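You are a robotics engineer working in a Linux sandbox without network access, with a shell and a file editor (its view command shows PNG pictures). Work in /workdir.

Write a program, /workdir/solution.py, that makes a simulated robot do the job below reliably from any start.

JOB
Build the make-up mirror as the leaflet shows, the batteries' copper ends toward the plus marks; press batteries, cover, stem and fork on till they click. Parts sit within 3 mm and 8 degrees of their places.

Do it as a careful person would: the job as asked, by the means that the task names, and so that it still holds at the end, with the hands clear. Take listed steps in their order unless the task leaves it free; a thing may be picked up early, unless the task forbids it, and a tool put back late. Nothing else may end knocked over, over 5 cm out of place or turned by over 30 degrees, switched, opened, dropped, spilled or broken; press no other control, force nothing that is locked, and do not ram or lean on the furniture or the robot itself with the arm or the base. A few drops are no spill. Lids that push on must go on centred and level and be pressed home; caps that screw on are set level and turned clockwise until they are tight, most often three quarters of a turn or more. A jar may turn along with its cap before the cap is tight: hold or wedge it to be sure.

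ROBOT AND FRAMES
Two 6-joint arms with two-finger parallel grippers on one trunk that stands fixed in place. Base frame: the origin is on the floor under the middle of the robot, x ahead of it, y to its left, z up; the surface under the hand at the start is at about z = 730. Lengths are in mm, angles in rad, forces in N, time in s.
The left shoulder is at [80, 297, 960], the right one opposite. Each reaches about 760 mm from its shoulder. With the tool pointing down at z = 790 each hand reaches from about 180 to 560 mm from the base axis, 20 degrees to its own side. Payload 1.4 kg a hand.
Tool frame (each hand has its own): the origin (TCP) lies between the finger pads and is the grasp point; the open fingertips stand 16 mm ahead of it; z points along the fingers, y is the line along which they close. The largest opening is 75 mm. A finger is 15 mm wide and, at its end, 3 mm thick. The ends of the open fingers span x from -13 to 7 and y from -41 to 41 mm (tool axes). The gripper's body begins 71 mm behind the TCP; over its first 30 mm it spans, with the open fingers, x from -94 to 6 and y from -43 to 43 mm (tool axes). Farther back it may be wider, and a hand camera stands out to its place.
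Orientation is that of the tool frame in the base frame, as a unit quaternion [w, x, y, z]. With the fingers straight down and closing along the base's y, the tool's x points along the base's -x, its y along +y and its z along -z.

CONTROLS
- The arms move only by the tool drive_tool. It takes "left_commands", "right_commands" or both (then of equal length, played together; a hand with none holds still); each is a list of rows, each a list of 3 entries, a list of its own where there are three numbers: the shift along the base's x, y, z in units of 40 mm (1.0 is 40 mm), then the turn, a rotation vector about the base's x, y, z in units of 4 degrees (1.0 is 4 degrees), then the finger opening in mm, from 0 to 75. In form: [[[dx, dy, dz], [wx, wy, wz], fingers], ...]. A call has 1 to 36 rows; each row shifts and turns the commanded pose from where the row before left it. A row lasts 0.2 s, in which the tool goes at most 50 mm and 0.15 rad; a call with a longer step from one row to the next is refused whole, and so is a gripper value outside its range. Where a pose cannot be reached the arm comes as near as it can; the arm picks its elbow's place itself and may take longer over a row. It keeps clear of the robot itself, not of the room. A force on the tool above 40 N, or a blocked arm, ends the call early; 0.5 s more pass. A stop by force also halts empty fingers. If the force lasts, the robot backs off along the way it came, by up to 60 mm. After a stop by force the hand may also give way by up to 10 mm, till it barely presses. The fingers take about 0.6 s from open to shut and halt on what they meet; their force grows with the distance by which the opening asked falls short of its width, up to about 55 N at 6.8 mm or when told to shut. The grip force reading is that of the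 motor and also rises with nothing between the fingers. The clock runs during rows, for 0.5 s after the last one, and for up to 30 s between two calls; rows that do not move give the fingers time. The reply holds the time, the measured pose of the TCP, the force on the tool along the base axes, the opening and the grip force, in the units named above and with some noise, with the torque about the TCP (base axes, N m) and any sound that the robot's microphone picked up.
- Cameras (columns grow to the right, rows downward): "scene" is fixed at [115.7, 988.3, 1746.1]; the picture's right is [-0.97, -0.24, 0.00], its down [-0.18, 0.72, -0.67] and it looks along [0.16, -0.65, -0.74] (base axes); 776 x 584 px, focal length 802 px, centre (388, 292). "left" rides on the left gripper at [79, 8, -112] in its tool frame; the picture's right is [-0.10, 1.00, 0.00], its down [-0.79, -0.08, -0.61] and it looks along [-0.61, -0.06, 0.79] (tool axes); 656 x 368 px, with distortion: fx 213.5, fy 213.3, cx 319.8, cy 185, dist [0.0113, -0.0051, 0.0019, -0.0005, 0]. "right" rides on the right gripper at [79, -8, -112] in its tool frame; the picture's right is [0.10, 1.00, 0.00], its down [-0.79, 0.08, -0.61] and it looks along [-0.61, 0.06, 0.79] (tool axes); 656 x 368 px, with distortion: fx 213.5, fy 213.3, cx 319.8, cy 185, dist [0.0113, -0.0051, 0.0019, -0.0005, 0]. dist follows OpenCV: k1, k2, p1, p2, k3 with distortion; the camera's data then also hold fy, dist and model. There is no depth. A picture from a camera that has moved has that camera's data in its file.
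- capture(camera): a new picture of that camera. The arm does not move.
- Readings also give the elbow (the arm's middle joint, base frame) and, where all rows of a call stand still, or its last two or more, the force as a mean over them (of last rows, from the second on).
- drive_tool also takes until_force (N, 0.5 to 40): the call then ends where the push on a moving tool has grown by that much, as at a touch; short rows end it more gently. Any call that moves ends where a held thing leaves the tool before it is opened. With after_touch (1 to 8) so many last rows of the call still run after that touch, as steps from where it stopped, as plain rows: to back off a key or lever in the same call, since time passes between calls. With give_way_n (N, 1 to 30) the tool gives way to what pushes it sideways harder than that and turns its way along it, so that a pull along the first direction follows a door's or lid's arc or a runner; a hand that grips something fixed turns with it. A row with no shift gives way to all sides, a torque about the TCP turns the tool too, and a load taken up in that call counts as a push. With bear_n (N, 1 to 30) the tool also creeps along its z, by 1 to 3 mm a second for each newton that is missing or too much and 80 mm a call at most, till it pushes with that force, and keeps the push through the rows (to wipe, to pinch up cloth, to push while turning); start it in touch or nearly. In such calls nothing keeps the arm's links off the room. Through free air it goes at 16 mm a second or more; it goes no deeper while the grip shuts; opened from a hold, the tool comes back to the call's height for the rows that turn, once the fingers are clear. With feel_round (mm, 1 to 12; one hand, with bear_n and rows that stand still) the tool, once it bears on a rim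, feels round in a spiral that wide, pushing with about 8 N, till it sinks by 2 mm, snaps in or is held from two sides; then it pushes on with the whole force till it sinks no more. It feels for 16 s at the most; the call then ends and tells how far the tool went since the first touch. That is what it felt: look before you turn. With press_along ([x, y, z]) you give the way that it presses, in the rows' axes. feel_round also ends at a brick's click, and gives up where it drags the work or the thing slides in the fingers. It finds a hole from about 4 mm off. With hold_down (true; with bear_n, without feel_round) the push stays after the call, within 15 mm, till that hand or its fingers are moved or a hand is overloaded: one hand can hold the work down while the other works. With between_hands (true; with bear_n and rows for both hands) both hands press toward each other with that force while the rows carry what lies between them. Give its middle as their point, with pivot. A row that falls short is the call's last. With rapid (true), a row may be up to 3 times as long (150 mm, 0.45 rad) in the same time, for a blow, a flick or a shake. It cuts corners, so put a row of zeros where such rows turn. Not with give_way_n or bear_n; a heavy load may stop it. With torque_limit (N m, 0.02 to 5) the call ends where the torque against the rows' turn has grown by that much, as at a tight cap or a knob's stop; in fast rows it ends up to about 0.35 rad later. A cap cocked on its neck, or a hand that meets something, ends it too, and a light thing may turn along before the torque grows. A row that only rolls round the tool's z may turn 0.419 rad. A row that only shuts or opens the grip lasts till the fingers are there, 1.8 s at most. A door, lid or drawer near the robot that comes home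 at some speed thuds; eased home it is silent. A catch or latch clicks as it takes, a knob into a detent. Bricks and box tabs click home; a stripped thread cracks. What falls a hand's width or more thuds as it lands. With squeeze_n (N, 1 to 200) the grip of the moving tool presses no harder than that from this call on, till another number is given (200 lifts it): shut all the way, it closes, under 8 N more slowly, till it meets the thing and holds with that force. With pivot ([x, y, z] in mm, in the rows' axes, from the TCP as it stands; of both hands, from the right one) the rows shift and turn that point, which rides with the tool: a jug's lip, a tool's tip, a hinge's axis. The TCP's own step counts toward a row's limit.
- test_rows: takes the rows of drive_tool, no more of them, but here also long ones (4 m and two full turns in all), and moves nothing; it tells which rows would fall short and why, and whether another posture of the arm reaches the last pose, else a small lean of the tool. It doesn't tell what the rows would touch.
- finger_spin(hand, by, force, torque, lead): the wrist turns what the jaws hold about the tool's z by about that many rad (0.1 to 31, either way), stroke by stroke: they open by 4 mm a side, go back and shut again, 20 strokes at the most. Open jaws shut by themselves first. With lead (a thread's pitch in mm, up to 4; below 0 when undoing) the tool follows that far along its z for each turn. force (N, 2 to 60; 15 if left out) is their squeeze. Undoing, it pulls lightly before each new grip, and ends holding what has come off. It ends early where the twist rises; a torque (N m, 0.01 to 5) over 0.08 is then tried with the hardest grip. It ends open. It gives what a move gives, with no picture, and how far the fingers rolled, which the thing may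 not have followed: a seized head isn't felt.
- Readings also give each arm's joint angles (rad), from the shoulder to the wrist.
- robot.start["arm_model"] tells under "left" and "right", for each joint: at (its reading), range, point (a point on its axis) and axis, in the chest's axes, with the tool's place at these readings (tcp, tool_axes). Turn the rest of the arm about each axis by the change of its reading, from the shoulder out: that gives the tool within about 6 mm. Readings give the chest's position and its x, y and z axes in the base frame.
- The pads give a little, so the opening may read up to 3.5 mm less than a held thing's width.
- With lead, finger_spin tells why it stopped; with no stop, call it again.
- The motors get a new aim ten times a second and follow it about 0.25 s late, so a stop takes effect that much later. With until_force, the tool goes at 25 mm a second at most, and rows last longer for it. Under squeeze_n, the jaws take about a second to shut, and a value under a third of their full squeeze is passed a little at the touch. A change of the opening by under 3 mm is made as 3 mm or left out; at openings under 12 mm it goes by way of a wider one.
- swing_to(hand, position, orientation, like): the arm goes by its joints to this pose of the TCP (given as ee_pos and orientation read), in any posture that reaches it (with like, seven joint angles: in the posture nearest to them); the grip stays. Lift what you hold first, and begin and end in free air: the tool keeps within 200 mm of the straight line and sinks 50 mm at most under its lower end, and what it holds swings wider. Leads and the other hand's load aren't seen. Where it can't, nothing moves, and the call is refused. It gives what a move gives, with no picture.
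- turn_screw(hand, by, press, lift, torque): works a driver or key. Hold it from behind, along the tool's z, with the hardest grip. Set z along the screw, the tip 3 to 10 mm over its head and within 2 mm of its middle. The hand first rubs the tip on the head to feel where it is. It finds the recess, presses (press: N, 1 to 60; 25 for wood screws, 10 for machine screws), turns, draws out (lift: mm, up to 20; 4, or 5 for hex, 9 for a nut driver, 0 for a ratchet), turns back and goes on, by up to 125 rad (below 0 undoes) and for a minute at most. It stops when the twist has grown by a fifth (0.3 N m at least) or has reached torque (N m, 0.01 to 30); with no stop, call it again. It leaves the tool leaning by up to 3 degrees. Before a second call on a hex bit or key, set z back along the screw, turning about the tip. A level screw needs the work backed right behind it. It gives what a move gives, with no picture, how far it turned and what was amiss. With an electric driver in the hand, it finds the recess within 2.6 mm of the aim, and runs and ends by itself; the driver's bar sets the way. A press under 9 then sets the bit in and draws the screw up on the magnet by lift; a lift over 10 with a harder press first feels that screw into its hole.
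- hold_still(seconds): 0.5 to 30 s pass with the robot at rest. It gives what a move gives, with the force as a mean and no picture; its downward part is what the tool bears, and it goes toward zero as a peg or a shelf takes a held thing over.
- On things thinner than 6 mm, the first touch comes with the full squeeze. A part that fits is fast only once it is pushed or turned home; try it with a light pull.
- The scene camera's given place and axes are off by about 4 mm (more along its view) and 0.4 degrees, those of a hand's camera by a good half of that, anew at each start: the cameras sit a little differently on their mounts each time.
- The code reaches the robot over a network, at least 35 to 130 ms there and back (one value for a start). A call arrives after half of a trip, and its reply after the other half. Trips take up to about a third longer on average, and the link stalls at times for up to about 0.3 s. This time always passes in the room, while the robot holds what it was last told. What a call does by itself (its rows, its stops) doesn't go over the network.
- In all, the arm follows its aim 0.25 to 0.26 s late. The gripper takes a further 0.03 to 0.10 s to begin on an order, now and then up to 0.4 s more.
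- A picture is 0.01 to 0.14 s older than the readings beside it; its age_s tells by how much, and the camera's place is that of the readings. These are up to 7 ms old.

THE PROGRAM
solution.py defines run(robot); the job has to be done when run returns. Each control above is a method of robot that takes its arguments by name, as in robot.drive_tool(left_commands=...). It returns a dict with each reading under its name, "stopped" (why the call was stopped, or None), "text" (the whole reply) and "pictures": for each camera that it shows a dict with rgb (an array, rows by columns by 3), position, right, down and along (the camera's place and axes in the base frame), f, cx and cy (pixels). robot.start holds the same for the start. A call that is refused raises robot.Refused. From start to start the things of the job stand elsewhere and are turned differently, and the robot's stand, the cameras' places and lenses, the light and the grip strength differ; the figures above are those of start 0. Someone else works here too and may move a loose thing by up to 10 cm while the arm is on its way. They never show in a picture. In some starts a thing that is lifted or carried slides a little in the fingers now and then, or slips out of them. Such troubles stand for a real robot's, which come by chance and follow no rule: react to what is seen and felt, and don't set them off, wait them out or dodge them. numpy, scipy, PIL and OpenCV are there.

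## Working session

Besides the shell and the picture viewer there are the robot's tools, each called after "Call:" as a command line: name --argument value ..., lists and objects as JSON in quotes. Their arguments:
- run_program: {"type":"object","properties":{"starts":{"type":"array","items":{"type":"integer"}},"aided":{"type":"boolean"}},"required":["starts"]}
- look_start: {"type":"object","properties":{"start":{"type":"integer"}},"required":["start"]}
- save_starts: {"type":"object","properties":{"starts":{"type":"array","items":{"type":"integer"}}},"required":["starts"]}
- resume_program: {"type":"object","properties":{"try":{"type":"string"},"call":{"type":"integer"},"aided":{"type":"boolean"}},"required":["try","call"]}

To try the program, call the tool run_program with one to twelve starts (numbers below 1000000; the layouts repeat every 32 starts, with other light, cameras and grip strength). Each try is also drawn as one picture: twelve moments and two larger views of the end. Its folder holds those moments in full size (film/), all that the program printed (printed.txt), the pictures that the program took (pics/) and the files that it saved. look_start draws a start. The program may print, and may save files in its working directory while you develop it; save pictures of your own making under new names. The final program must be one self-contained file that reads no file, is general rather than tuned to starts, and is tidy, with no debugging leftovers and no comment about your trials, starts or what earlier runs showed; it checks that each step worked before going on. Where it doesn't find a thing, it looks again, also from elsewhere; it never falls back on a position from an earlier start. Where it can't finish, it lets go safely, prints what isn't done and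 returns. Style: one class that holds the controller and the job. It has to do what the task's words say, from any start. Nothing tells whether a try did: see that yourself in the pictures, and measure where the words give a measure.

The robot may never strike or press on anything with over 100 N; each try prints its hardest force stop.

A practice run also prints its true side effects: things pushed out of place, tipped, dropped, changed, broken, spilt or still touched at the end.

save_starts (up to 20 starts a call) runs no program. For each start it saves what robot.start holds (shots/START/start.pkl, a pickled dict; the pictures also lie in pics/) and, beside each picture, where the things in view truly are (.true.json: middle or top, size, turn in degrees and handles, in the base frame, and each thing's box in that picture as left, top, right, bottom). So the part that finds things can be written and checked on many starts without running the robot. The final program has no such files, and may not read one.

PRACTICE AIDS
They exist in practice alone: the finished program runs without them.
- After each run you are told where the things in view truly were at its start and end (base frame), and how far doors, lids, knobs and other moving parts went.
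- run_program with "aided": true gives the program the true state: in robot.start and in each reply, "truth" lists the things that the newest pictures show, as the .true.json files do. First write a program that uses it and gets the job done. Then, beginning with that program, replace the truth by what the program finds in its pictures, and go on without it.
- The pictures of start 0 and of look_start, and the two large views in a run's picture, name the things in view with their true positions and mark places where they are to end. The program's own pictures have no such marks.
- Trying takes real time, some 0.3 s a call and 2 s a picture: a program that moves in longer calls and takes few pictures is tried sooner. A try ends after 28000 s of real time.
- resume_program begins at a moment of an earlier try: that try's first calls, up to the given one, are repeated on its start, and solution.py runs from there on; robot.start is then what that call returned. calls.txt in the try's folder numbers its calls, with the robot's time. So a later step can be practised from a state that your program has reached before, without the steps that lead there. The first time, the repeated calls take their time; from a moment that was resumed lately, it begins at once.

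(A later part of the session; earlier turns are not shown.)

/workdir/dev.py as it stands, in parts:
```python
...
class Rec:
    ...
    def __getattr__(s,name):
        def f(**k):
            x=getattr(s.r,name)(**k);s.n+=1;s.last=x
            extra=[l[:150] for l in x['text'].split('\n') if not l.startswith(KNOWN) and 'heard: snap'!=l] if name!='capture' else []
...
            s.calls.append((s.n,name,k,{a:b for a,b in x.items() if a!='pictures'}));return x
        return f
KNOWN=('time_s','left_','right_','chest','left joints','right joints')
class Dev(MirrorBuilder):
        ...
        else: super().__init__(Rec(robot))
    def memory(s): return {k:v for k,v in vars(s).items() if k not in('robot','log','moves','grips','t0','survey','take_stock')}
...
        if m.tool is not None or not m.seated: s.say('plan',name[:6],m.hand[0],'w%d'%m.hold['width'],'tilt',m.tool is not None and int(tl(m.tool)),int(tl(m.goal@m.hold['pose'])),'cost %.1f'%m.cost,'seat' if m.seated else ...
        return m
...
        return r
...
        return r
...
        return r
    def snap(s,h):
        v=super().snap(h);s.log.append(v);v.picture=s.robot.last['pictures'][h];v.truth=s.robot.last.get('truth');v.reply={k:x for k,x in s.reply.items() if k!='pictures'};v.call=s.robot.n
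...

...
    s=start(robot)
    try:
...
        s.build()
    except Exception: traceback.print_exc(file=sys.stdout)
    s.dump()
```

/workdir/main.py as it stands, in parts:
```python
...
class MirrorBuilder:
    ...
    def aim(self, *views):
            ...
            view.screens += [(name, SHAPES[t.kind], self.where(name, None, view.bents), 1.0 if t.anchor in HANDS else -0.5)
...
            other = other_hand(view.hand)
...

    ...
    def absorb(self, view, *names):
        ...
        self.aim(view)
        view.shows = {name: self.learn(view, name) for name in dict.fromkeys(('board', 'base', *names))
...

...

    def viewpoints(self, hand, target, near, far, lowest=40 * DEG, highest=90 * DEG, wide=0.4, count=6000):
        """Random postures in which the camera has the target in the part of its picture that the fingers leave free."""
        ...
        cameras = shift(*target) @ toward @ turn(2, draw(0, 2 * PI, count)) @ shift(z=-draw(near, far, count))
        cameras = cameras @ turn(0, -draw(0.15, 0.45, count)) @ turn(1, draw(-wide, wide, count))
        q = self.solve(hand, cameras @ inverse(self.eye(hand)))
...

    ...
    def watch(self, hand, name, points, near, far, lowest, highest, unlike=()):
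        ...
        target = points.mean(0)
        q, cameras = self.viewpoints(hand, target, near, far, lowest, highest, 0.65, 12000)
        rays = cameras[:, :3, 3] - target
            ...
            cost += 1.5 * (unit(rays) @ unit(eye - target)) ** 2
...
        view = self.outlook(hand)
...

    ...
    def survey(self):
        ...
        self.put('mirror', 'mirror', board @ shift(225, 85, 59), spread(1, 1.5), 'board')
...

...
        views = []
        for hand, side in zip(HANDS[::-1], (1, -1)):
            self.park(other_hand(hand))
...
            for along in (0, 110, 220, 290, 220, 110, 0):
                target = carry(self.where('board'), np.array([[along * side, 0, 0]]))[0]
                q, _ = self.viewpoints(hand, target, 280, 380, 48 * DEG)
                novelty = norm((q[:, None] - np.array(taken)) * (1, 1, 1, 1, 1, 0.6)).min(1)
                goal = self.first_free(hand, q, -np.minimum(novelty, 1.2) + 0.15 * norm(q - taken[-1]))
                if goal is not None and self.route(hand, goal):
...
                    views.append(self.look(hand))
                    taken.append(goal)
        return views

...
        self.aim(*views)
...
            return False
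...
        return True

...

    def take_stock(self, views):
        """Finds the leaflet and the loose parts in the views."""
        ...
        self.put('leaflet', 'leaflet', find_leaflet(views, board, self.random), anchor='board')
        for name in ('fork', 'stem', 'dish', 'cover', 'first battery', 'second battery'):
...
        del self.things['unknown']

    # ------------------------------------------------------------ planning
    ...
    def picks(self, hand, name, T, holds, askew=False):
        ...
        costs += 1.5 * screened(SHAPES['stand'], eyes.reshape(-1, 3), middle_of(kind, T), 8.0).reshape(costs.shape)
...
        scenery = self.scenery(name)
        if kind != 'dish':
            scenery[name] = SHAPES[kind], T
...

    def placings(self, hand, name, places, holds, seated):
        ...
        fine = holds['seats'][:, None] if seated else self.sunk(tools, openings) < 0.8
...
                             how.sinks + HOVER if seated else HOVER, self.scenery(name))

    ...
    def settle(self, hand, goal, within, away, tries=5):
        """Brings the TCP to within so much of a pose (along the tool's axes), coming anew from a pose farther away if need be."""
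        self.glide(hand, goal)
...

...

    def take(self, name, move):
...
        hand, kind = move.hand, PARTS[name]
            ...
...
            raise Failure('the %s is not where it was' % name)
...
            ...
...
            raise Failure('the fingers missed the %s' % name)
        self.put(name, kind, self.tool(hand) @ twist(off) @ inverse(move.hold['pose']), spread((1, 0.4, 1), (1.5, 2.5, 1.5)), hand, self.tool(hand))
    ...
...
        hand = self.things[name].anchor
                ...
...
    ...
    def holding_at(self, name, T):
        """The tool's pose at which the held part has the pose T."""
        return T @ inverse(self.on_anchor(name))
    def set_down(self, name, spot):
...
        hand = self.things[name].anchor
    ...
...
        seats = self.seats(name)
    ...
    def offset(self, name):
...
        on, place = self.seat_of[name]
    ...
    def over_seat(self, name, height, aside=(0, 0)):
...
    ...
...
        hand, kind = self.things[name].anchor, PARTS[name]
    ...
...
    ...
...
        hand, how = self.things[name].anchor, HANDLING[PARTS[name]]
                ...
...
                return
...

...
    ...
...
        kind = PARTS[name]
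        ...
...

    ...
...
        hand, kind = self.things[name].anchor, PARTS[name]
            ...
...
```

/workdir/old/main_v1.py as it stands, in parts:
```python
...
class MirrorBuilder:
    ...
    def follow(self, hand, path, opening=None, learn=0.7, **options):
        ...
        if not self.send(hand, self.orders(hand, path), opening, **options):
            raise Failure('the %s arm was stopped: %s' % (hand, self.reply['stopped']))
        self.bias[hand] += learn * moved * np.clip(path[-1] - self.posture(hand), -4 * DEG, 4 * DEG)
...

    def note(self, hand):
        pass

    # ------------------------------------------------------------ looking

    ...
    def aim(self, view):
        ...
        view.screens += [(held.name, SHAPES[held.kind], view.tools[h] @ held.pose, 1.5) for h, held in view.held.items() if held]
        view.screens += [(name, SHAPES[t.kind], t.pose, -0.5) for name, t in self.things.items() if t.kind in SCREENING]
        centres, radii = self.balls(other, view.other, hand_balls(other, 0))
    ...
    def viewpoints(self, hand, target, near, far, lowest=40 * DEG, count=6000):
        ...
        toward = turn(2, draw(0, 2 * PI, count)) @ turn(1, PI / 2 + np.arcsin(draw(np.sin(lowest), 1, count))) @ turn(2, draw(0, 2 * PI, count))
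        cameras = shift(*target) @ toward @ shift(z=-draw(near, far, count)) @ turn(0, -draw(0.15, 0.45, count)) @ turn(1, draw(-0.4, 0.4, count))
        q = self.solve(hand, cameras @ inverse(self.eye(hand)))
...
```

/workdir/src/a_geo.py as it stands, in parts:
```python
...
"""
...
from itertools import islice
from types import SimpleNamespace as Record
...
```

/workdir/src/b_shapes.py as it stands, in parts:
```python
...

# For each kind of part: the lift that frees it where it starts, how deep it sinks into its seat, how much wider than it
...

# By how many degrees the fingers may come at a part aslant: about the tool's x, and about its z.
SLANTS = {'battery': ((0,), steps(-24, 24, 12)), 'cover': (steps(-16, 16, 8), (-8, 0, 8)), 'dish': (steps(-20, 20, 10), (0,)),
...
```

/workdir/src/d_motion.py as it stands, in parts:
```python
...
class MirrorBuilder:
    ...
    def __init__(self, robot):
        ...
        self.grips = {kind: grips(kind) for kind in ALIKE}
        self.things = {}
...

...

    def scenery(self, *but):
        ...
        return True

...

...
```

View /workdir/v/a.png

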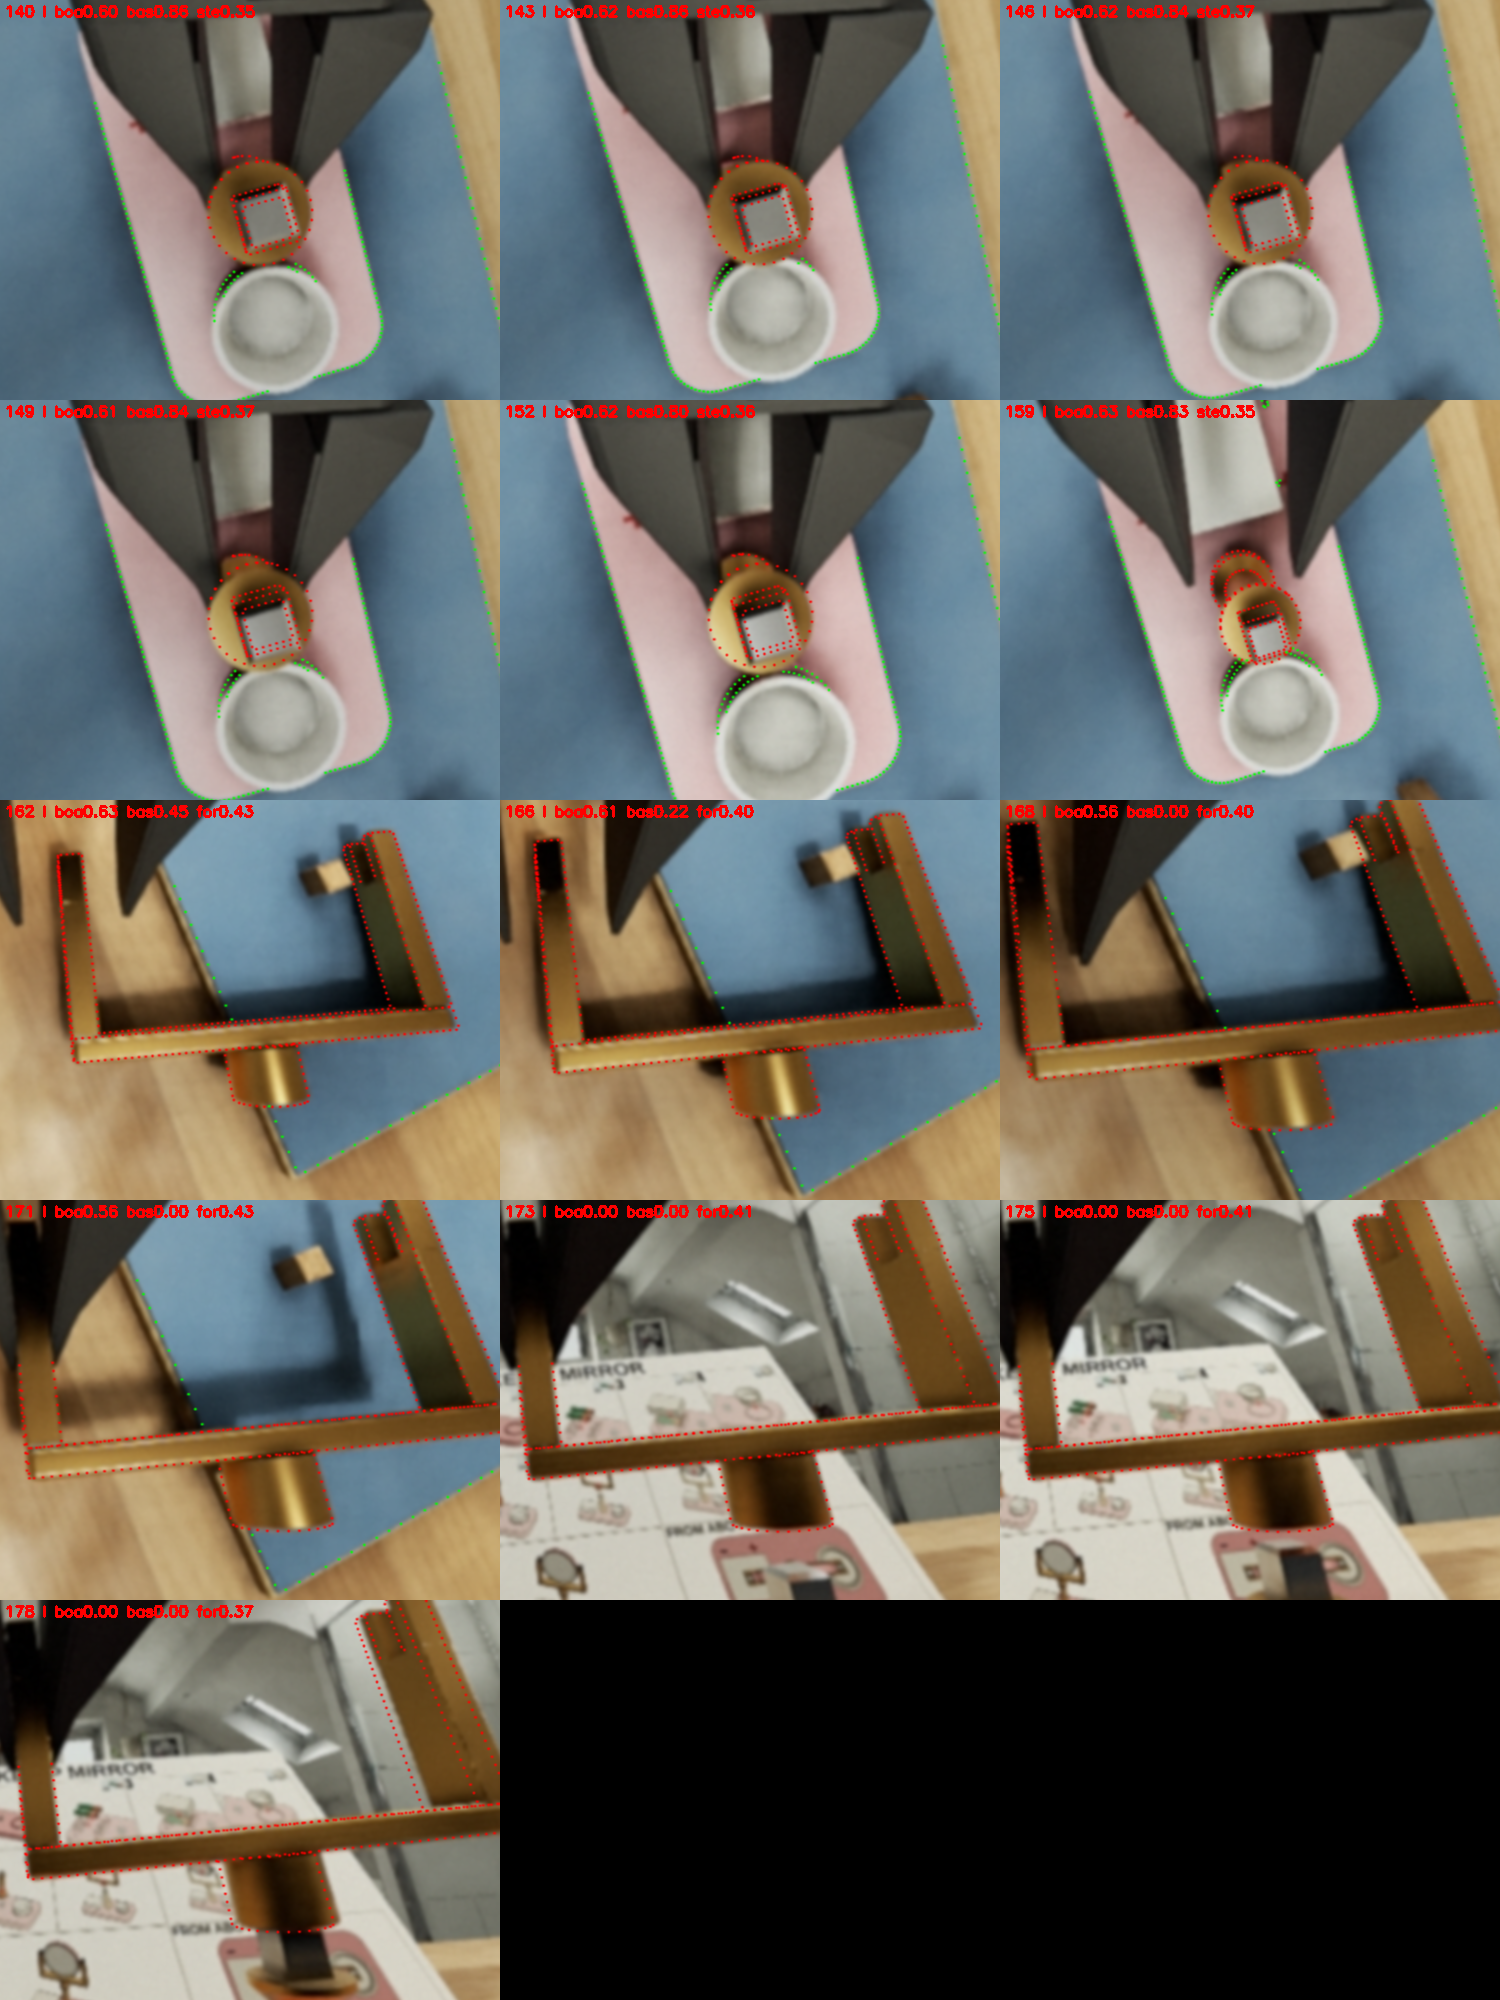

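```bash
cd /workdir
python3 - <<'EOF'
p='src/b_shapes.py';t=open(p).read()
a=t.index("# For each kind of part: the lift");b=t.index("# By how many degrees the fingers")
t=t[:a]+'''# For each kind of part: the lift that frees it where it starts, how deep it sinks into its seat, how much wider than it
# the fingers open to take it and to let it go, how hard they squeeze, its weight, the height in it at which it is
# pressed if it clicks, and how hard it may be pressed while it is held.
HANDLING = {kind: Record(**dict(zip(('frees', 'sinks', 'take', 'leave', 'squeeze', 'weight', 'top', 'bears'), values))) for kind, values in {
    'battery': (8, 10, 18, 7, 45, 0.25, 7, 30), 'cover': (8, 14, 20, 14, 25, 0.3, 24, 18), 'dish': (8, 6, 18, 14, 15, 0.3, None, 2),
    'stem': (8, 15, 24, 16, 200, 1.0, 99, 14), 'fork': (8, 15, 22, 16, 200, 0.9, 27, 3), 'mirror': (22, 19, 22, 18, 40, 1.2, None, 2)}.items()}
PRESSES = (2, 3, 6, 10, 14, 18, 22, 26, 30, 33)

'''+t[b:]
open(p,'w').write(t)

p='src/d_motion.py';t=open(p).read()
t=t.replace("        self.things = {}\n        self.hold = None\n","        self.things = {}\n        self.lost, self.clicked, self.done = set(), set(), set()\n        self.hold, self.failed_holds, self.heard_click = None, [], False\n")
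a=t.index("        for k in range(0, len(rows), 36):");b=t.index("    def leaning(")
t=t[:a]+'''        for k in range(0, len(rows), 36):
            self.reply = self.robot.drive_tool(**{hand + '_commands': rows[k:k + 36]}, **options)
            self.heard_click |= 'snap' in self.reply['text']
            if self.reply['stopped'] or 'short by' in self.reply['text']:
                self.take_over(hand)
                return False
        return True

    def take_over(self, hand):
        """After rows that did not run as told, makes the pose that the tool has its commanded one."""
        T = self.read_pose(hand)
        if not self.reply['stopped']:
            with suppress(self.robot.Refused):
                self.reply = self.robot.swing_to(hand=hand, position=self.reply[hand + '_ee_pos'], orientation=self.reply[hand + '_orientation'])
        self.commanded[hand], self.order[hand] = T, backward(hand, T)

'''+t[b:]
t=t.replace("raise Failure('the %s arm was stopped: %s' % (hand, self.reply['stopped']))","raise Failure('the %s arm was held up' % hand)")
t=t.replace('''
    def note(self, hand):
        pass
''','')
t=t.replace('''    def scenery(self, *but):''','''    def known(self, name):
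        """Whether a thing's place is known, and that of all it rides on."""
        return name not in self.things or name not in self.lost and self.known(self.things[name].anchor)

    def scenery(self, *but):''')
open(p,'w').write(t)
p='src/a_geo.py';t=open(p).read()
t=t.replace("from itertools import islice","from contextlib import suppress\nfrom itertools import islice");open(p,'w').write(t)

p='src/e_look.py';t=open(p).read()
t=t.replace("for name, t in self.things.items() if t.kind in SCREENING]","for name, t in self.things.items() if t.kind in SCREENING and self.known(name)]")
t=t.replace("for name in ('board', 'base', *names) if name in self.things}","for name in dict.fromkeys(('board', 'base', *names))\n                      if name in self.things and self.known(name)}")
t=t.replace("turn(1, draw(-0.4, 0.4, count))","turn(1, draw(-wide, wide, count))").replace("highest=90 * DEG, count=6000)","highest=90 * DEG, wide=0.4, count=6000)")
t=t.replace("self.viewpoints(hand, target, near, far, lowest, highest)","self.viewpoints(hand, target, near, far, lowest, highest, 0.65, 12000)")
t=t.replace("order = np.argsort(cost)[:240]\n        order = order[self.clearance(hand, q[order]) >= 30][:60]","order = np.argsort(cost + self.random.exponential(0.5, len(cost)))[:900]\n        order = order[self.clearance(hand, q[order]) >= 25][:60]")
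a=t.index("        for hand, side in zip(HANDS[::-1], (1, -1)):");b=t.index("    def take_stock")
t=t[:a]+'''        return views + self.sweep()

    def sweep(self):
        """Views of the whole board, each hand's from postures as unlike as may be."""
        views = []
        for hand, side in zip(HANDS[::-1], (1, -1)):
            self.park(other_hand(hand))
            taken = [self.posture(hand)]
            for along in (0, 110, 220, 290, 220, 110, 0):
                target = carry(self.where('board'), np.array([[along * side, 0, 0]]))[0]
                q, _ = self.viewpoints(hand, target, 280, 380, 48 * DEG)
                novelty = norm((q[:, None] - np.array(taken)) * (1, 1, 1, 1, 1, 0.6)).min(1)
                goal = self.first_free(hand, q, -np.minimum(novelty, 1.2) + 0.15 * norm(q - taken[-1]))
                if goal is not None and self.route(hand, goal):
                    self.travel(hand, goal, None if self.held(hand) else 0)
                    views.append(self.look(hand))
                    taken.append(goal)
        return views

    def spot(self, views, name, around=None, reach=0):
        """Seeks a part or the base in views and notes where it lies; tells whether it showed."""
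        kind = PARTS.get(name, name)
        self.aim(*views)
        fits = seek(views, self.where('board'), name, kind, self.random, around, reach) if views else []
        if not fits or fits[0].score < 0.9 * LEAST_SCORE[kind]:
            return False
        self.put(name, kind, fits[0].pose, spread((2.5, 2.5, 1.5), 3), 'board')
        self.lost.discard(name)
        return True

    def find(self, name, around=None):
        """Looks for a part or the base: near a point or where it was last, and then all over the board."""
        self.lost.add(name)
        if around is None and name in self.things:
            around = middle_of(self.things[name].kind, self.where(name))
        if around is not None:
            points, views = np.r_[around[:2], BOARD + 15] + np.vstack([circle(r, 0, 8) for r in (35, 90)]), []
            hands = sorted(HANDS, key=lambda h: norm(around - SHOULDER[h]) + 1000 * bool(self.held(h)))
            self.park(hands[1])
            for _ in range(3):
                if self.watch(hands[0], name, points, 270, 370, 45 * DEG, 90 * DEG, [v.camera[:3, 3] for v in views]):
                    views.append(self.look(hands[0]))
            if self.spot(views, name, around, 135):
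                return
        if not self.spot(self.sweep(), name):
            raise Failure('the %s was not found' % name)

'''+t[b:]
a=t.index("        for name in ('fork', 'stem', 'dish'")
t=t[:a]+'''        for name in ('fork', 'stem', 'dish', 'cover', 'first battery', 'second battery'):
            if not self.spot(views, name):
                self.lost.add(name)
        del self.things['unknown']
'''
open(p,'w').write(t)

p='src/f_plan.py';t=open(p).read()
t=t.replace('''        return self.cheapest(hand, tools, openings, np.where(fine, holds['cost'][:, None], np.inf) + 0 * openings,
                             how.sinks + HOVER if seated else HOVER, self.scenery(name))''','''        blind = seated * 1.5 * ramp((tools @ self.eye(hand))[..., 2, 2], -0.5, 0)
        return self.cheapest(hand, tools, openings, np.where(fine, holds['cost'][:, None] + blind, np.inf),
                             how.sinks + HOVER if seated else HOVER, self.scenery(name))''')
t=t.replace('''        scenery = self.scenery(name)
        if kind != 'dish':''','''        for failed in self.failed_holds:
            costs += 2.0 * (failed.hand == hand) * (norm(untwist(inverse(failed.tool) @ tools) / spread(15, 25)) < 1)
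        scenery = self.scenery(name)
        if kind != 'dish':''')
open(p,'w').write(t)
EOF
cat > src/g_hand.py <<'EOF'

    # ------------------------------------------------------------ taking and letting go

    def grip(self, hand, opening, **options):
        self.send(hand, [], opening, rest=3, **options)

    def settle(self, hand, goal, within, away, tries=5):
        """Brings the TCP to within so much of a pose (along the tool's axes), coming anew from a pose farther away if need be."""
        self.glide(hand, goal)
        for _ in range(tries):
            if norm((inverse(goal) @ self.tool(hand))[:3, 3] / within) < 1:
                break
            self.glide(hand, away)
            self.glide(hand, goal)

    def farthest(self, hand, poses):
        """The posture for the last of the tool poses that the arm can take with as much room as at the first."""
        q = self.solve(hand, poses)
        room = self.clearance(hand, q, alone=True)
        return q[max(np.flatnonzero((leeway(q) > -0.04) & (room > min(room[0] - 1, 15))), default=0)]

    def take(self, name, move):
        """Picks a part up as planned, and checks that the fingers have it."""
        hand, kind = move.hand, PARTS[name]
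        how, in_part = HANDLING[kind], inverse(self.where(name)) @ move.tool

        def tool(back=0.0):
            T = self.where(name) @ in_part
            return T @ shift(z=-back - self.sunk(T, np.array(move.opening)))

        self.failed_holds.append(move)
        self.opening[hand] = move.opening
        self.travel(hand, self.farthest(hand, tool(steps(BACK, BACK + 20, 10))), move.opening)
        self.loosen(name, spread((1, 1, 0.2), (0.3, 0.3, 1)))
        if self.look(hand, name).shows[name] is False:
            self.lost.add(name)
            raise Failure('the %s is not where it was' % name)
        self.settle(hand, tool(24), (2.5, 1.5, 4), tool(38))
        if self.look(hand, name).shows[name] is False:
            self.lost.add(name)
            raise Failure('the %s is not where it was' % name)
        self.settle(hand, tool(24), (3.5, 2.5, 6), tool(38)) if norm((inverse(tool(24)) @ self.tool(hand))[:2, 3]) > 3 else None
        self.glide(hand, tool(), free=False)
        off = untwist(inverse(self.tool(hand)) @ self.where(name) @ move.hold['pose']) * (1, 0, 1, 0, 1, 0)
        self.grip(hand, 0, squeeze_n=how.squeeze)
        self.hold = move.hold.copy()
        if not self.gripped(hand):
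            self.grip(hand, move.opening)
            self.lost.add(name)
            raise Failure('the fingers missed the %s' % name)
        self.put(name, kind, self.tool(hand) @ twist(off) @ inverse(move.hold['pose']), spread((1, 0.4, 1), (1.5, 2.5, 1.5)), hand, self.tool(hand))
        self.trail[hand][-1], self.trail_doubt[hand][-1], self.trail_doubt[hand][:, -1] = how.weight, 0, 0
        self.trail_doubt[hand][-1, -1] = (0.4 * how.weight) ** 2
        self.follow(hand, self.line(hand, self.tool(hand), self.tool(hand, self.farthest(hand, shift(z=how.frees + steps(0, 20, 5)) @ self.tool(hand))), 5.0))
        self.check_hold(name)

    def gripped(self, hand):
        return -4.5 < self.gap(hand) - self.hold['width'] < 2.5 and self.gap(hand) > 0.8

    def check_hold(self, name, *others):
        """Makes sure that a part is still in the hand and sees how it lies there, in a view that is returned."""
        hand = self.things[name].anchor
        for slide in (1, 8):
            if self.gap(hand) < max(self.hold['width'] - 6, 0.8):
                self.put(name, PARTS[name], settled(self.where('board'), PARTS[name], self.where(name)), spread(9, 9), 'board')
                self.lost.add(name)
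                raise Failure('the %s slipped out of the fingers' % name)
            self.loosen(name, slide * spread((0.7, 0.1, 0.7), (0.3, 1.5, 0.3)), self.tool(hand))
            view = self.look(hand, *others, name)
            if view.shows[name] is not False:
                break
        return view

    def let_go(self, name, anchor, doubt):
        hand, kind = self.things[name].anchor, PARTS[name]
        T = self.where(name)
        self.grip(hand, min(self.gap(hand) + HANDLING[kind].leave + 1, 75))
        self.put(name, kind, T, doubt, anchor)
        self.glide(hand, self.tool(hand) @ shift(z=-BACK))

    def holding_at(self, name, T):
        """The tool's pose at which the held part has the pose T."""
        return T @ inverse(self.on_anchor(name))

    def set_down(self, name, spot):
        """Lays the held part on the board."""
        hand = self.things[name].anchor
        self.travel(hand, self.farthest(hand, self.holding_at(name, shift(z=HOVER + steps(0, 20, 10)) @ spot)))
        self.check_hold(name)
        self.glide(hand, self.holding_at(name, shift(z=HOVER) @ spot))
        self.glide(hand, self.holding_at(name, shift(z=-3) @ spot), 3.0, free=False)
        self.let_go(name, 'board', spread((2, 2, 1), 3))
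        if not self.look(hand, name).shows[name]:
            self.lost.add(name)

    # ------------------------------------------------------------ fitting

    def seat_near(self, name):
        """Of the poses in which a part sits right, that which is turned least from how it is."""
        seats = self.seats(name)
        return seats[np.argmin(norm(untwist(inverse(seats) @ self.where(name))[:, 3:]))]

    def offset(self, name):
        """How far a part is from its seat, along and about the seat's axes."""
        on, place = self.seat_of[name]
        frame = self.where(on) @ place
        return untwist(inverse(frame) @ self.where(name) @ inverse(self.seat_near(name)) @ frame)

    def over_seat(self, name, height, aside=(0, 0)):
        """The tool's pose at which the held part is so high over its seat."""
        return self.holding_at(name, shift(*aside, height) @ self.seat_near(name))

    def support(self, name):
        """The parts on which a part's seat rests, from the lowest up."""
        on = self.seat_of[name][0]
        return (*self.support(on), on) if on in PARTS else ()

    def second_eye(self, name):
        """Brings the free hand's camera to where it shows the held part and its seat from the side; tells whether it could."""
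        hand, kind = self.things[name].anchor, PARTS[name]
        points = np.vstack([surface_balls(kind, T)[:, :3] for T in (self.seat_near(name), self.where(name))])
        points = points[norm(points - self.seat_near(name)[:3, 3]) < (80 if kind == 'mirror' else 50)]
        eye = (self.tool(hand) @ self.eye(hand))[:3, 3]
        return self.watch(other_hand(hand), name, points[::1 + len(points) // 30], 150, 300, 15 * DEG, 60 * DEG, [eye])

    def peck(self, name, aside):
        """Lowers the held part gently toward its seat; tells whether it went in. If not, it is lifted again."""
        hand, sinks = self.things[name].anchor, HANDLING[PARTS[name]].sinks
        for _ in range(6):
            self.glide(hand, self.over_seat(name, sinks + 4, aside), 4.0)
            if norm((self.where(name) - self.seat_near(name))[:2, 3] - aside) < 1.3:
                break
            self.glide(hand, self.over_seat(name, sinks + HOVER, aside))
        self.glide(hand, self.over_seat(name, sinks - 8, aside), 4.0, free=False)
        if self.offset(name)[2] < sinks - 3:
            self.glide(hand, self.over_seat(name, -2, aside), 4.0, free=False)
            if self.offset(name)[2] < min(sinks - 3, 7):
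                return True
        self.glide(hand, self.over_seat(name, sinks + HOVER, aside), free=False)
        return False

    def insert(self, name, goal):
        """Brings the held part into its seat, as far as it goes without force."""
        hand, how = self.things[name].anchor, HANDLING[PARTS[name]]
        other, support = other_hand(hand), self.support(name)
        self.travel(hand, self.farthest(hand, self.holding_at(name, shift(z=how.sinks + HOVER + steps(0, 20, 10)) @ goal)))
        watched = False
        for attempt in range(12):
            self.loosen('base', spread((0.4, 0.4, 0), (0, 0, 0.2)))
            views = [self.check_hold(name, *support)]
            if attempt == 0:
                self.glide(hand, self.over_seat(name, how.sinks + HOVER))
                views.append(self.look(hand, *support, name))
            unsure = not views[-1].shows['base'] or not views[-1].shows[name] or name in ('stem', 'fork')
            if not watched and (unsure or attempt >= 2):
                watched = self.second_eye(name)
            if watched:
                views.append(self.look(other, *support, name))
            if not any(view.shows['base'] for view in views):
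                self.lost.add('base')
                raise Failure('the base is not where it was')
            if self.peck(name, self.random.normal(size=2) * 0.15 * attempt):
                return
        raise Failure('the %s does not go into its seat' % name)

    def press(self, hand, point, most):
        """Presses down at a point, harder step by step, until it clicks or the force is the most allowed."""
        q, order, start = self.posture(hand), self.order[hand], self.tool(hand)
        local = carry(inverse(start), point[None])
        for force in PRESSES:
            goal = order + force * self.leaning(hand, q, point)
            room = self.clearance(hand, goal[None] + self.state[ZERO[hand]], hand_balls(hand, 0) + (0, 0, 0, 0), self.scenery(*set(self.things) - {'stand'}), give=500)
            if self.heard_click or force > most or room[0] < 5 or (np.abs(goal - (LOWEST + HIGHEST) / 2) > (HIGHEST - LOWEST) / 2 + SLACK).any():
                break
            if not self.send(hand, [goal], rest=2) or norm(carry(self.tool(hand), local)[0, :2] - point[:2]) > 6:
                break
        self.send(hand, [self.order_for(hand, self.posture(hand), 0)] if self.order[hand] is not order else [])

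    def push_home(self, name):
        """Presses a part that lies in its seat with the shut fingertips."""
        kind = PARTS[name]
        point = self.where(name)[:3, 3] + (0, 0, HANDLING[kind].top) if kind == 'battery' else carry(self.where(name), np.array([[0, 0, HANDLING[kind].top]]))[0]
        in_room = point - self.where(name)[:3, 3]
        way, lean, spin = grid(steps(0, 330, 30), steps(0, 50, 5), steps(0, 345, 15))
        tools = turn(2, way * DEG) @ turn(1, lean * DEG) @ turn(2, spin * DEG) @ DOWN @ shift(-2, 0, -16)
        options = []
        for hand in HANDS:
            costs, j = self.cheapest(hand, (shift(*point) @ shift(z=7) @ tools)[None], np.zeros((1, len(tools))), (lean * 0.02)[None], HOVER, self.scenery())
            options.append((costs[0], hand, tools[j[0]]))
        cost, hand, tool = min(options, key=lambda option: option[0])
        if np.isinf(cost):
            raise Failure('no hand can press the %s' % name)

        def over(height):
            return shift(*self.where(name)[:3, 3] + in_room) @ shift(z=height) @ tool

        self.park(other_hand(hand))
        self.opening[hand] = 0
        self.travel(hand, self.farthest(hand, over(HOVER + steps(0, 20, 10))), 0)
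        self.look(hand, *self.support(name), name)
        self.settle(hand, over(6), (2, 1.5, 4), over(16))
        self.glide(hand, over(-3), 3.0, free=False)
        self.press(hand, carry(self.tool(hand), np.array([[2, 0, 16]]))[0], PRESSES[-1])
        self.glide(hand, over(HOVER + 5), free=False)
        self.glide(hand, self.tool(hand) @ shift(z=-20))
        return hand

    def seat(self, name, goal):
        """Puts the held part into its seat, presses it home if it is one that clicks, and checks how it sits."""
        hand, kind = self.things[name].anchor, PARTS[name]
        how, on = HANDLING[kind], self.seat_of[name][0]
        self.heard_click = False
        self.insert(name, goal)
        self.press(hand, self.where(name)[:3, 3], how.bears)
        self.let_go(name, on, spread(1, 1.5))
        self.look(hand, *self.support(name), name)
        if how.top and not self.heard_click and norm(self.offset(name) / spread((4, 4, 8), 10)) < 1:
            hand = self.push_home(name)
        if self.heard_click:
            self.put(name, kind, self.seat_near(name), spread(0.4, 0.7), on, self.seat_near(name))
        elif how.top or norm(self.offset(name) / spread(3.5, 9)) > 1:
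            self.lost.add(name)
            raise Failure('the %s does not sit right' % name)
        self.done.add(name)
EOF
cat > src/h_job.py <<'EOF'

    # ------------------------------------------------------------ the job

    def back_off(self):
        """Takes each hand that is close to something away from it."""
        for hand in HANDS:
            if self.clearance(hand, self.posture(hand)[None], alone=True)[0] < 12:
                away = steps(0, BACK, 15)
                poses = shift(z=away) @ self.tool(hand) if self.held(hand) else self.tool(hand) @ shift(z=-away)
                with suppress(Failure):
                    self.glide(hand, self.tool(hand, self.farthest(hand, poses)), free=False)

    def advance(self, name):
        """Takes the next step toward having a part in its seat."""
        for lost in ('base', name):
            if lost in self.lost:
                return self.find(lost)
        move = self.plan_move(name)
        if self.things[name].anchor not in HANDS:
            self.take(name, move)
        elif move.seated:
            self.seat(name, move.goal)
        else:
            self.set_down(name, move.goal)

    def install(self, name):
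        """Gets a part into its seat, trying anew after each trouble; tells whether it is there."""
        self.failed_holds, troubles = [], 0
        for _ in range(30):
            if name in self.done or troubles > 7:
                break
            try:
                self.advance(name)
            except Failure:
                troubles += 1
                self.back_off()
        return name in self.done

    def build(self):
        self.take_stock(self.survey())
        for name in PARTS:
            if not self.install(name):
                break
        for hand in HANDS:
            self.park(hand)
EOF
python3 - <<'EOF'
t=open('/workdir/dev.py').read()
a=t.index("    def note(s,h):");b=t.index("    def snap(s,h):")
t=t[:a]+'''    def say(s,*a): print(' ',s.robot.n,*a)
    def off(s,name): return s.offset(name)/spread(1,1)
    def advance(s,name):
        s.checkpoint(name,True)
        try: return super().advance(name)
        except Failure as e: s.say('TROUBLE',e);raise
    def install(s,name):
        r=super().install(name);s.say(name,'DONE' if r else 'FAILED',s.off(name) if name in s.things else '','t=%.0f'%s.reply['time_s']);return r
    def plan_move(s,name):
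        m=super().plan_move(name);tl=lambda T:np.arccos(min(1,-T[2,2]))/DEG
        if m.tool is not None or not m.seated: s.say('plan',name[:6],m.hand[0],'w%d'%m.hold['width'],'tilt',m.tool is not None and int(tl(m.tool)),int(tl(m.goal@m.hold['pose'])),'cost %.1f'%m.cost,'seat' if m.seated else 'spot')
        return m
    def peck(s,name,aside):
        s.trace=[];r=super().peck(name,aside);s.say('peck',r,len(s.trace),*[x[:3] for x in s.trace[-3:]],s.trace[-1][3:]);s.trace=None;return r
    def glide(s,h,*a,**k):
        super().glide(h,*a,**k)
        if getattr(s,'trace',None) is not None: s.trace.append(s.off(s.held(h)))
    def press(s,h,point,most):
        s.forces=[];super().press(h,point,most);s.say('press',s.heard_click,[int(f) for f in s.forces])
    def send(s,h,*a,**k):
        r=super().send(h,*a,**k)
        if hasattr(s,'forces'): s.forces.append(s.reply[h+'_contact_force'][2])
        return r
    def spot(s,views,name,*a):
        r=super().spot(views,name,*a)
        if a or not r: s.say('spot',name,r,r and middle_of(s.things[name].kind,s.where(name)))
        return r
    def second_eye(s,name):
        r=super().second_eye(name)
        if not r: s.say('no second eye')
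        return r
'''+t[b:]
t=t.replace("""    def checkpoint(s,label):
        pickle.dump(dict(s.memory(),n=s.robot.n),open('ck_%d.pkl'%s.robot.n,'wb'));print('#',s.robot.n,label,'t=%.0f'%s.reply['time_s'])""","""    def checkpoint(s,label,quiet=False):
        pickle.dump(dict(s.memory(),n=s.robot.n,reply={k:x for k,x in s.reply.items() if k!='pictures'}),open('ck_%d.pkl'%s.robot.n,'wb'))
        if not quiet: print('#',s.robot.n,label,'t=%.0f'%s.reply['time_s'])""")
t=t.replace("""            s.calls.append(""","""            extra=[l[:150] for l in x['text'].split('\\n') if not l.startswith(KNOWN) and 'heard: snap'!=l] if name!='capture' else []
            if extra or x['stopped']: print('  ',s.n,'TEXT',extra,x['stopped'])
            s.calls.append(""")
t+='''
def job(robot):
    s=start(robot)
    try:
        if 'board' in s.things: s.survey=lambda:None;s.take_stock=lambda v:None
        s.build()
    except Exception: traceback.print_exc(file=sys.stdout)
    s.dump()
'''
t=t.replace("'grips','t0')","'grips','t0','survey','take_stock')")
open('/workdir/dev.py','w').write(t)
EOF
cat > s_job.py <<'EOF'
import sys; sys.path.insert(0,'/workdir')
import dev
def run(robot): dev.job(robot)
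EOF
cp s_job.py solution.py; ./build.sh; python3 -c "import dev"; python3 - <<'EOF'
import pickle,sys
sys.path.insert(0,'/workdir')
from main import *
d=pickle.load(open('/workdir/runs/023_start34/ck_125.pkl','rb'))
d.update(lost=set(),clicked=set(),done={'first battery','second battery','cover','dish'},failed_holds=[],heard_click=False)
pickle.dump(d,open('/workdir/cache/ck.pkl','wb'))
EOF
echo /workdir/cache/ck.pkl > resume.txt
```

```text
(no output)
```

Call:
resume_program --try "023_start34" --call 125 --aided true

```text
start 34: the program ran to its end; ended at 547 s after 167 calls; force stops 0; side effects: none; picture: runs/024_start34/film.png
truly, at the start (base frame, mm): earring dish middle [262.0, -217.0, 752.0], turned 79.0 degrees; round mirror middle [445.0, -153.0, 799.0], turned -89.0 degrees; battery middle [209.0, 253.0, 747.0], turned 17.0 degrees; battery middle [468.0, 133.0, 747.0], turned 41.0 degrees; battery cover middle [260.0, 339.0, 752.0], turned -176.0 degrees; mirror stem middle [385.0, -149.0, 754.0], turned 70.0 degrees; mirror fork middle [487.0, 316.0, 749.0], turned -15.0 degrees; mirror base middle [375.0, 70.0, 758.0], turned -89.0 degrees; blue work board middle [355.0, 70.0, 766.0], turned -89.0 degrees
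truly, at the end (base frame, mm): earring dish middle [376.0, 6.0, 774.0], turned -166.0 degrees; round mirror middle [376.0, 71.0, 934.0], turned -88.0 degrees; battery cover middle [374.0, 134.0, 774.0], turned 91.0 degrees; mirror stem middle [375.0, 71.0, 812.0], turned 93.0 degrees; mirror fork middle [375.0, 71.0, 896.0], turned 92.0 degrees; mirror base middle [375.0, 71.0, 758.0], turned -89.0 degrees; blue work board middle [355.0, 70.0, 766.0], turned -89.0 degrees; make-up mirror leaflet middle [725.0, 23.0, 863.0], turned -88.0 degrees
  0.3 15. ] [ 1.2 -0.5 26.7] [ 0.2  0.  -0.2]
  151 peck False 3 [-0.2 -0.8 18.4] [ 0.1  0.  13.5] [-0.1  0.2 26.1] [ 0.1  0.  -0.1]
  156 peck False 3 [-0.1 -0.3 17.9] [ 0.4  1.2 13.9] [ 0.3 -0.1 25.6] [-0.1 -0.2 -0. ]
  161 peck True 3 [-0.5  1.2 17.8] [-0.5  0.3  6.3] [-0.2  0.3  2. ] [-0.1  0.1 -0. ]
  167 press True [6, 7, 10, 13, 16, 2]
  170 stem DONE [0. 0. 0. 0. 0. 0.] t=290
  170 plan fork l w10 tilt 26 70 cost 4.0 seat
  200 peck False 11 [ 1.2 -0.5 19.4] [ 4.   1.6 12.7] [ 1.2 -0.4 27. ] [ 0.1 -0.3 -0. ]
  209 peck True 7 [ 0.1 -0.6 17.7] [ 1.9 -0.9  7.9] [0.6 0.4 0.9] [ 0.2 -0.3  0.2]
  212 press False [4, 6, 0]
  237 press True [5, 8, 10, 12, 17, 21, 1]
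  239 fork DONE [ 0.  0. -0. -0. -0. -0.] t=426
  239 plan mirror r w14 tilt 30 29 cost 1.1 seat
  257 peck False 3 [-0.9 -0.7 25.3] [ 0.2 -0.3 24. ] [-0.8  0.1 29.7] [ 0.3 -0.  -0. ]
  269 peck False 11 [-0.2  0.4 25.1] [-0.3  0.4 23.8] [ 0.2  0.7 32. ] [-0.2 -0.2  0.1]
  275 peck False 3 [ 0.3 -0.5 24.9] [ 0.4 -0.4 24.1] [-2.  -0.6 31.2] [-0.   0.  -0.2]
  280 peck True 3 [-0.8 -0.5 23. ] [-0.7  0.   9.8] [-1.   0.1  5.5] [-0.4 -0.6 -0. ]
  282 press False [2, 0]
  285 TROUBLE the mirror does not sit right
Traceback (most recent call last):
  File "/workdir/dev.py", line 79, in job
    s.build()
    ~~~~~~~^^
  File "/workdir/main.py", line 1667, in build
    if not self.install(name):
           ~~~~~~~~~~~~^^^^^^
  File "/workdir/dev.py", line 34, in install
    r=super().install(name);s.say(name,'DONE' if r else 'FAILED',s.off(name) if name in s.things else '','t=%.0f'%s.reply['time_s']);return r
  File "/workdir/main.py", line 1658, in install
    self.advance(name)
    ~~~~~~~~~~~~^^^^^^
  File "/workdir/dev.py", line 31, in advance
    try: return super().advance(name)
                ~~~~~~~~~~~~~~~^^^^^^
  File "/workdir/main.py", line 1642, in advance
    return self.find(lost)
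           ~~~~~~~~~^^^^^^
  File "/workdir/main.py", line 1243, in find
    if self.spot(views, name, around, 135):
       ~~~~~~~~~^^^^^^^^^^^^^^^^^^^^^^^^^^
  File "/workdir/dev.py", line 51, in spot
    r=super().spot(views,name,*a)
  File "/workdir/main.py", line 1224, in spot
    fits = seek(views, self.where('board'), name, kind, self.random, around, reach) if views else []
           ~~~~^^^^^^^^^^^^^^^^^^^^^^^^^^^^^^^^^^^^^^^^^^^^^^^^^^^^^^^^^^^^^^^^^^^^
  File "/workdir/main.py", line 733, in seek
    for rest, period in RESTS[kind]:
                        ~~~~~^^^^^^
KeyError: 'mirror'
real 446 s
```

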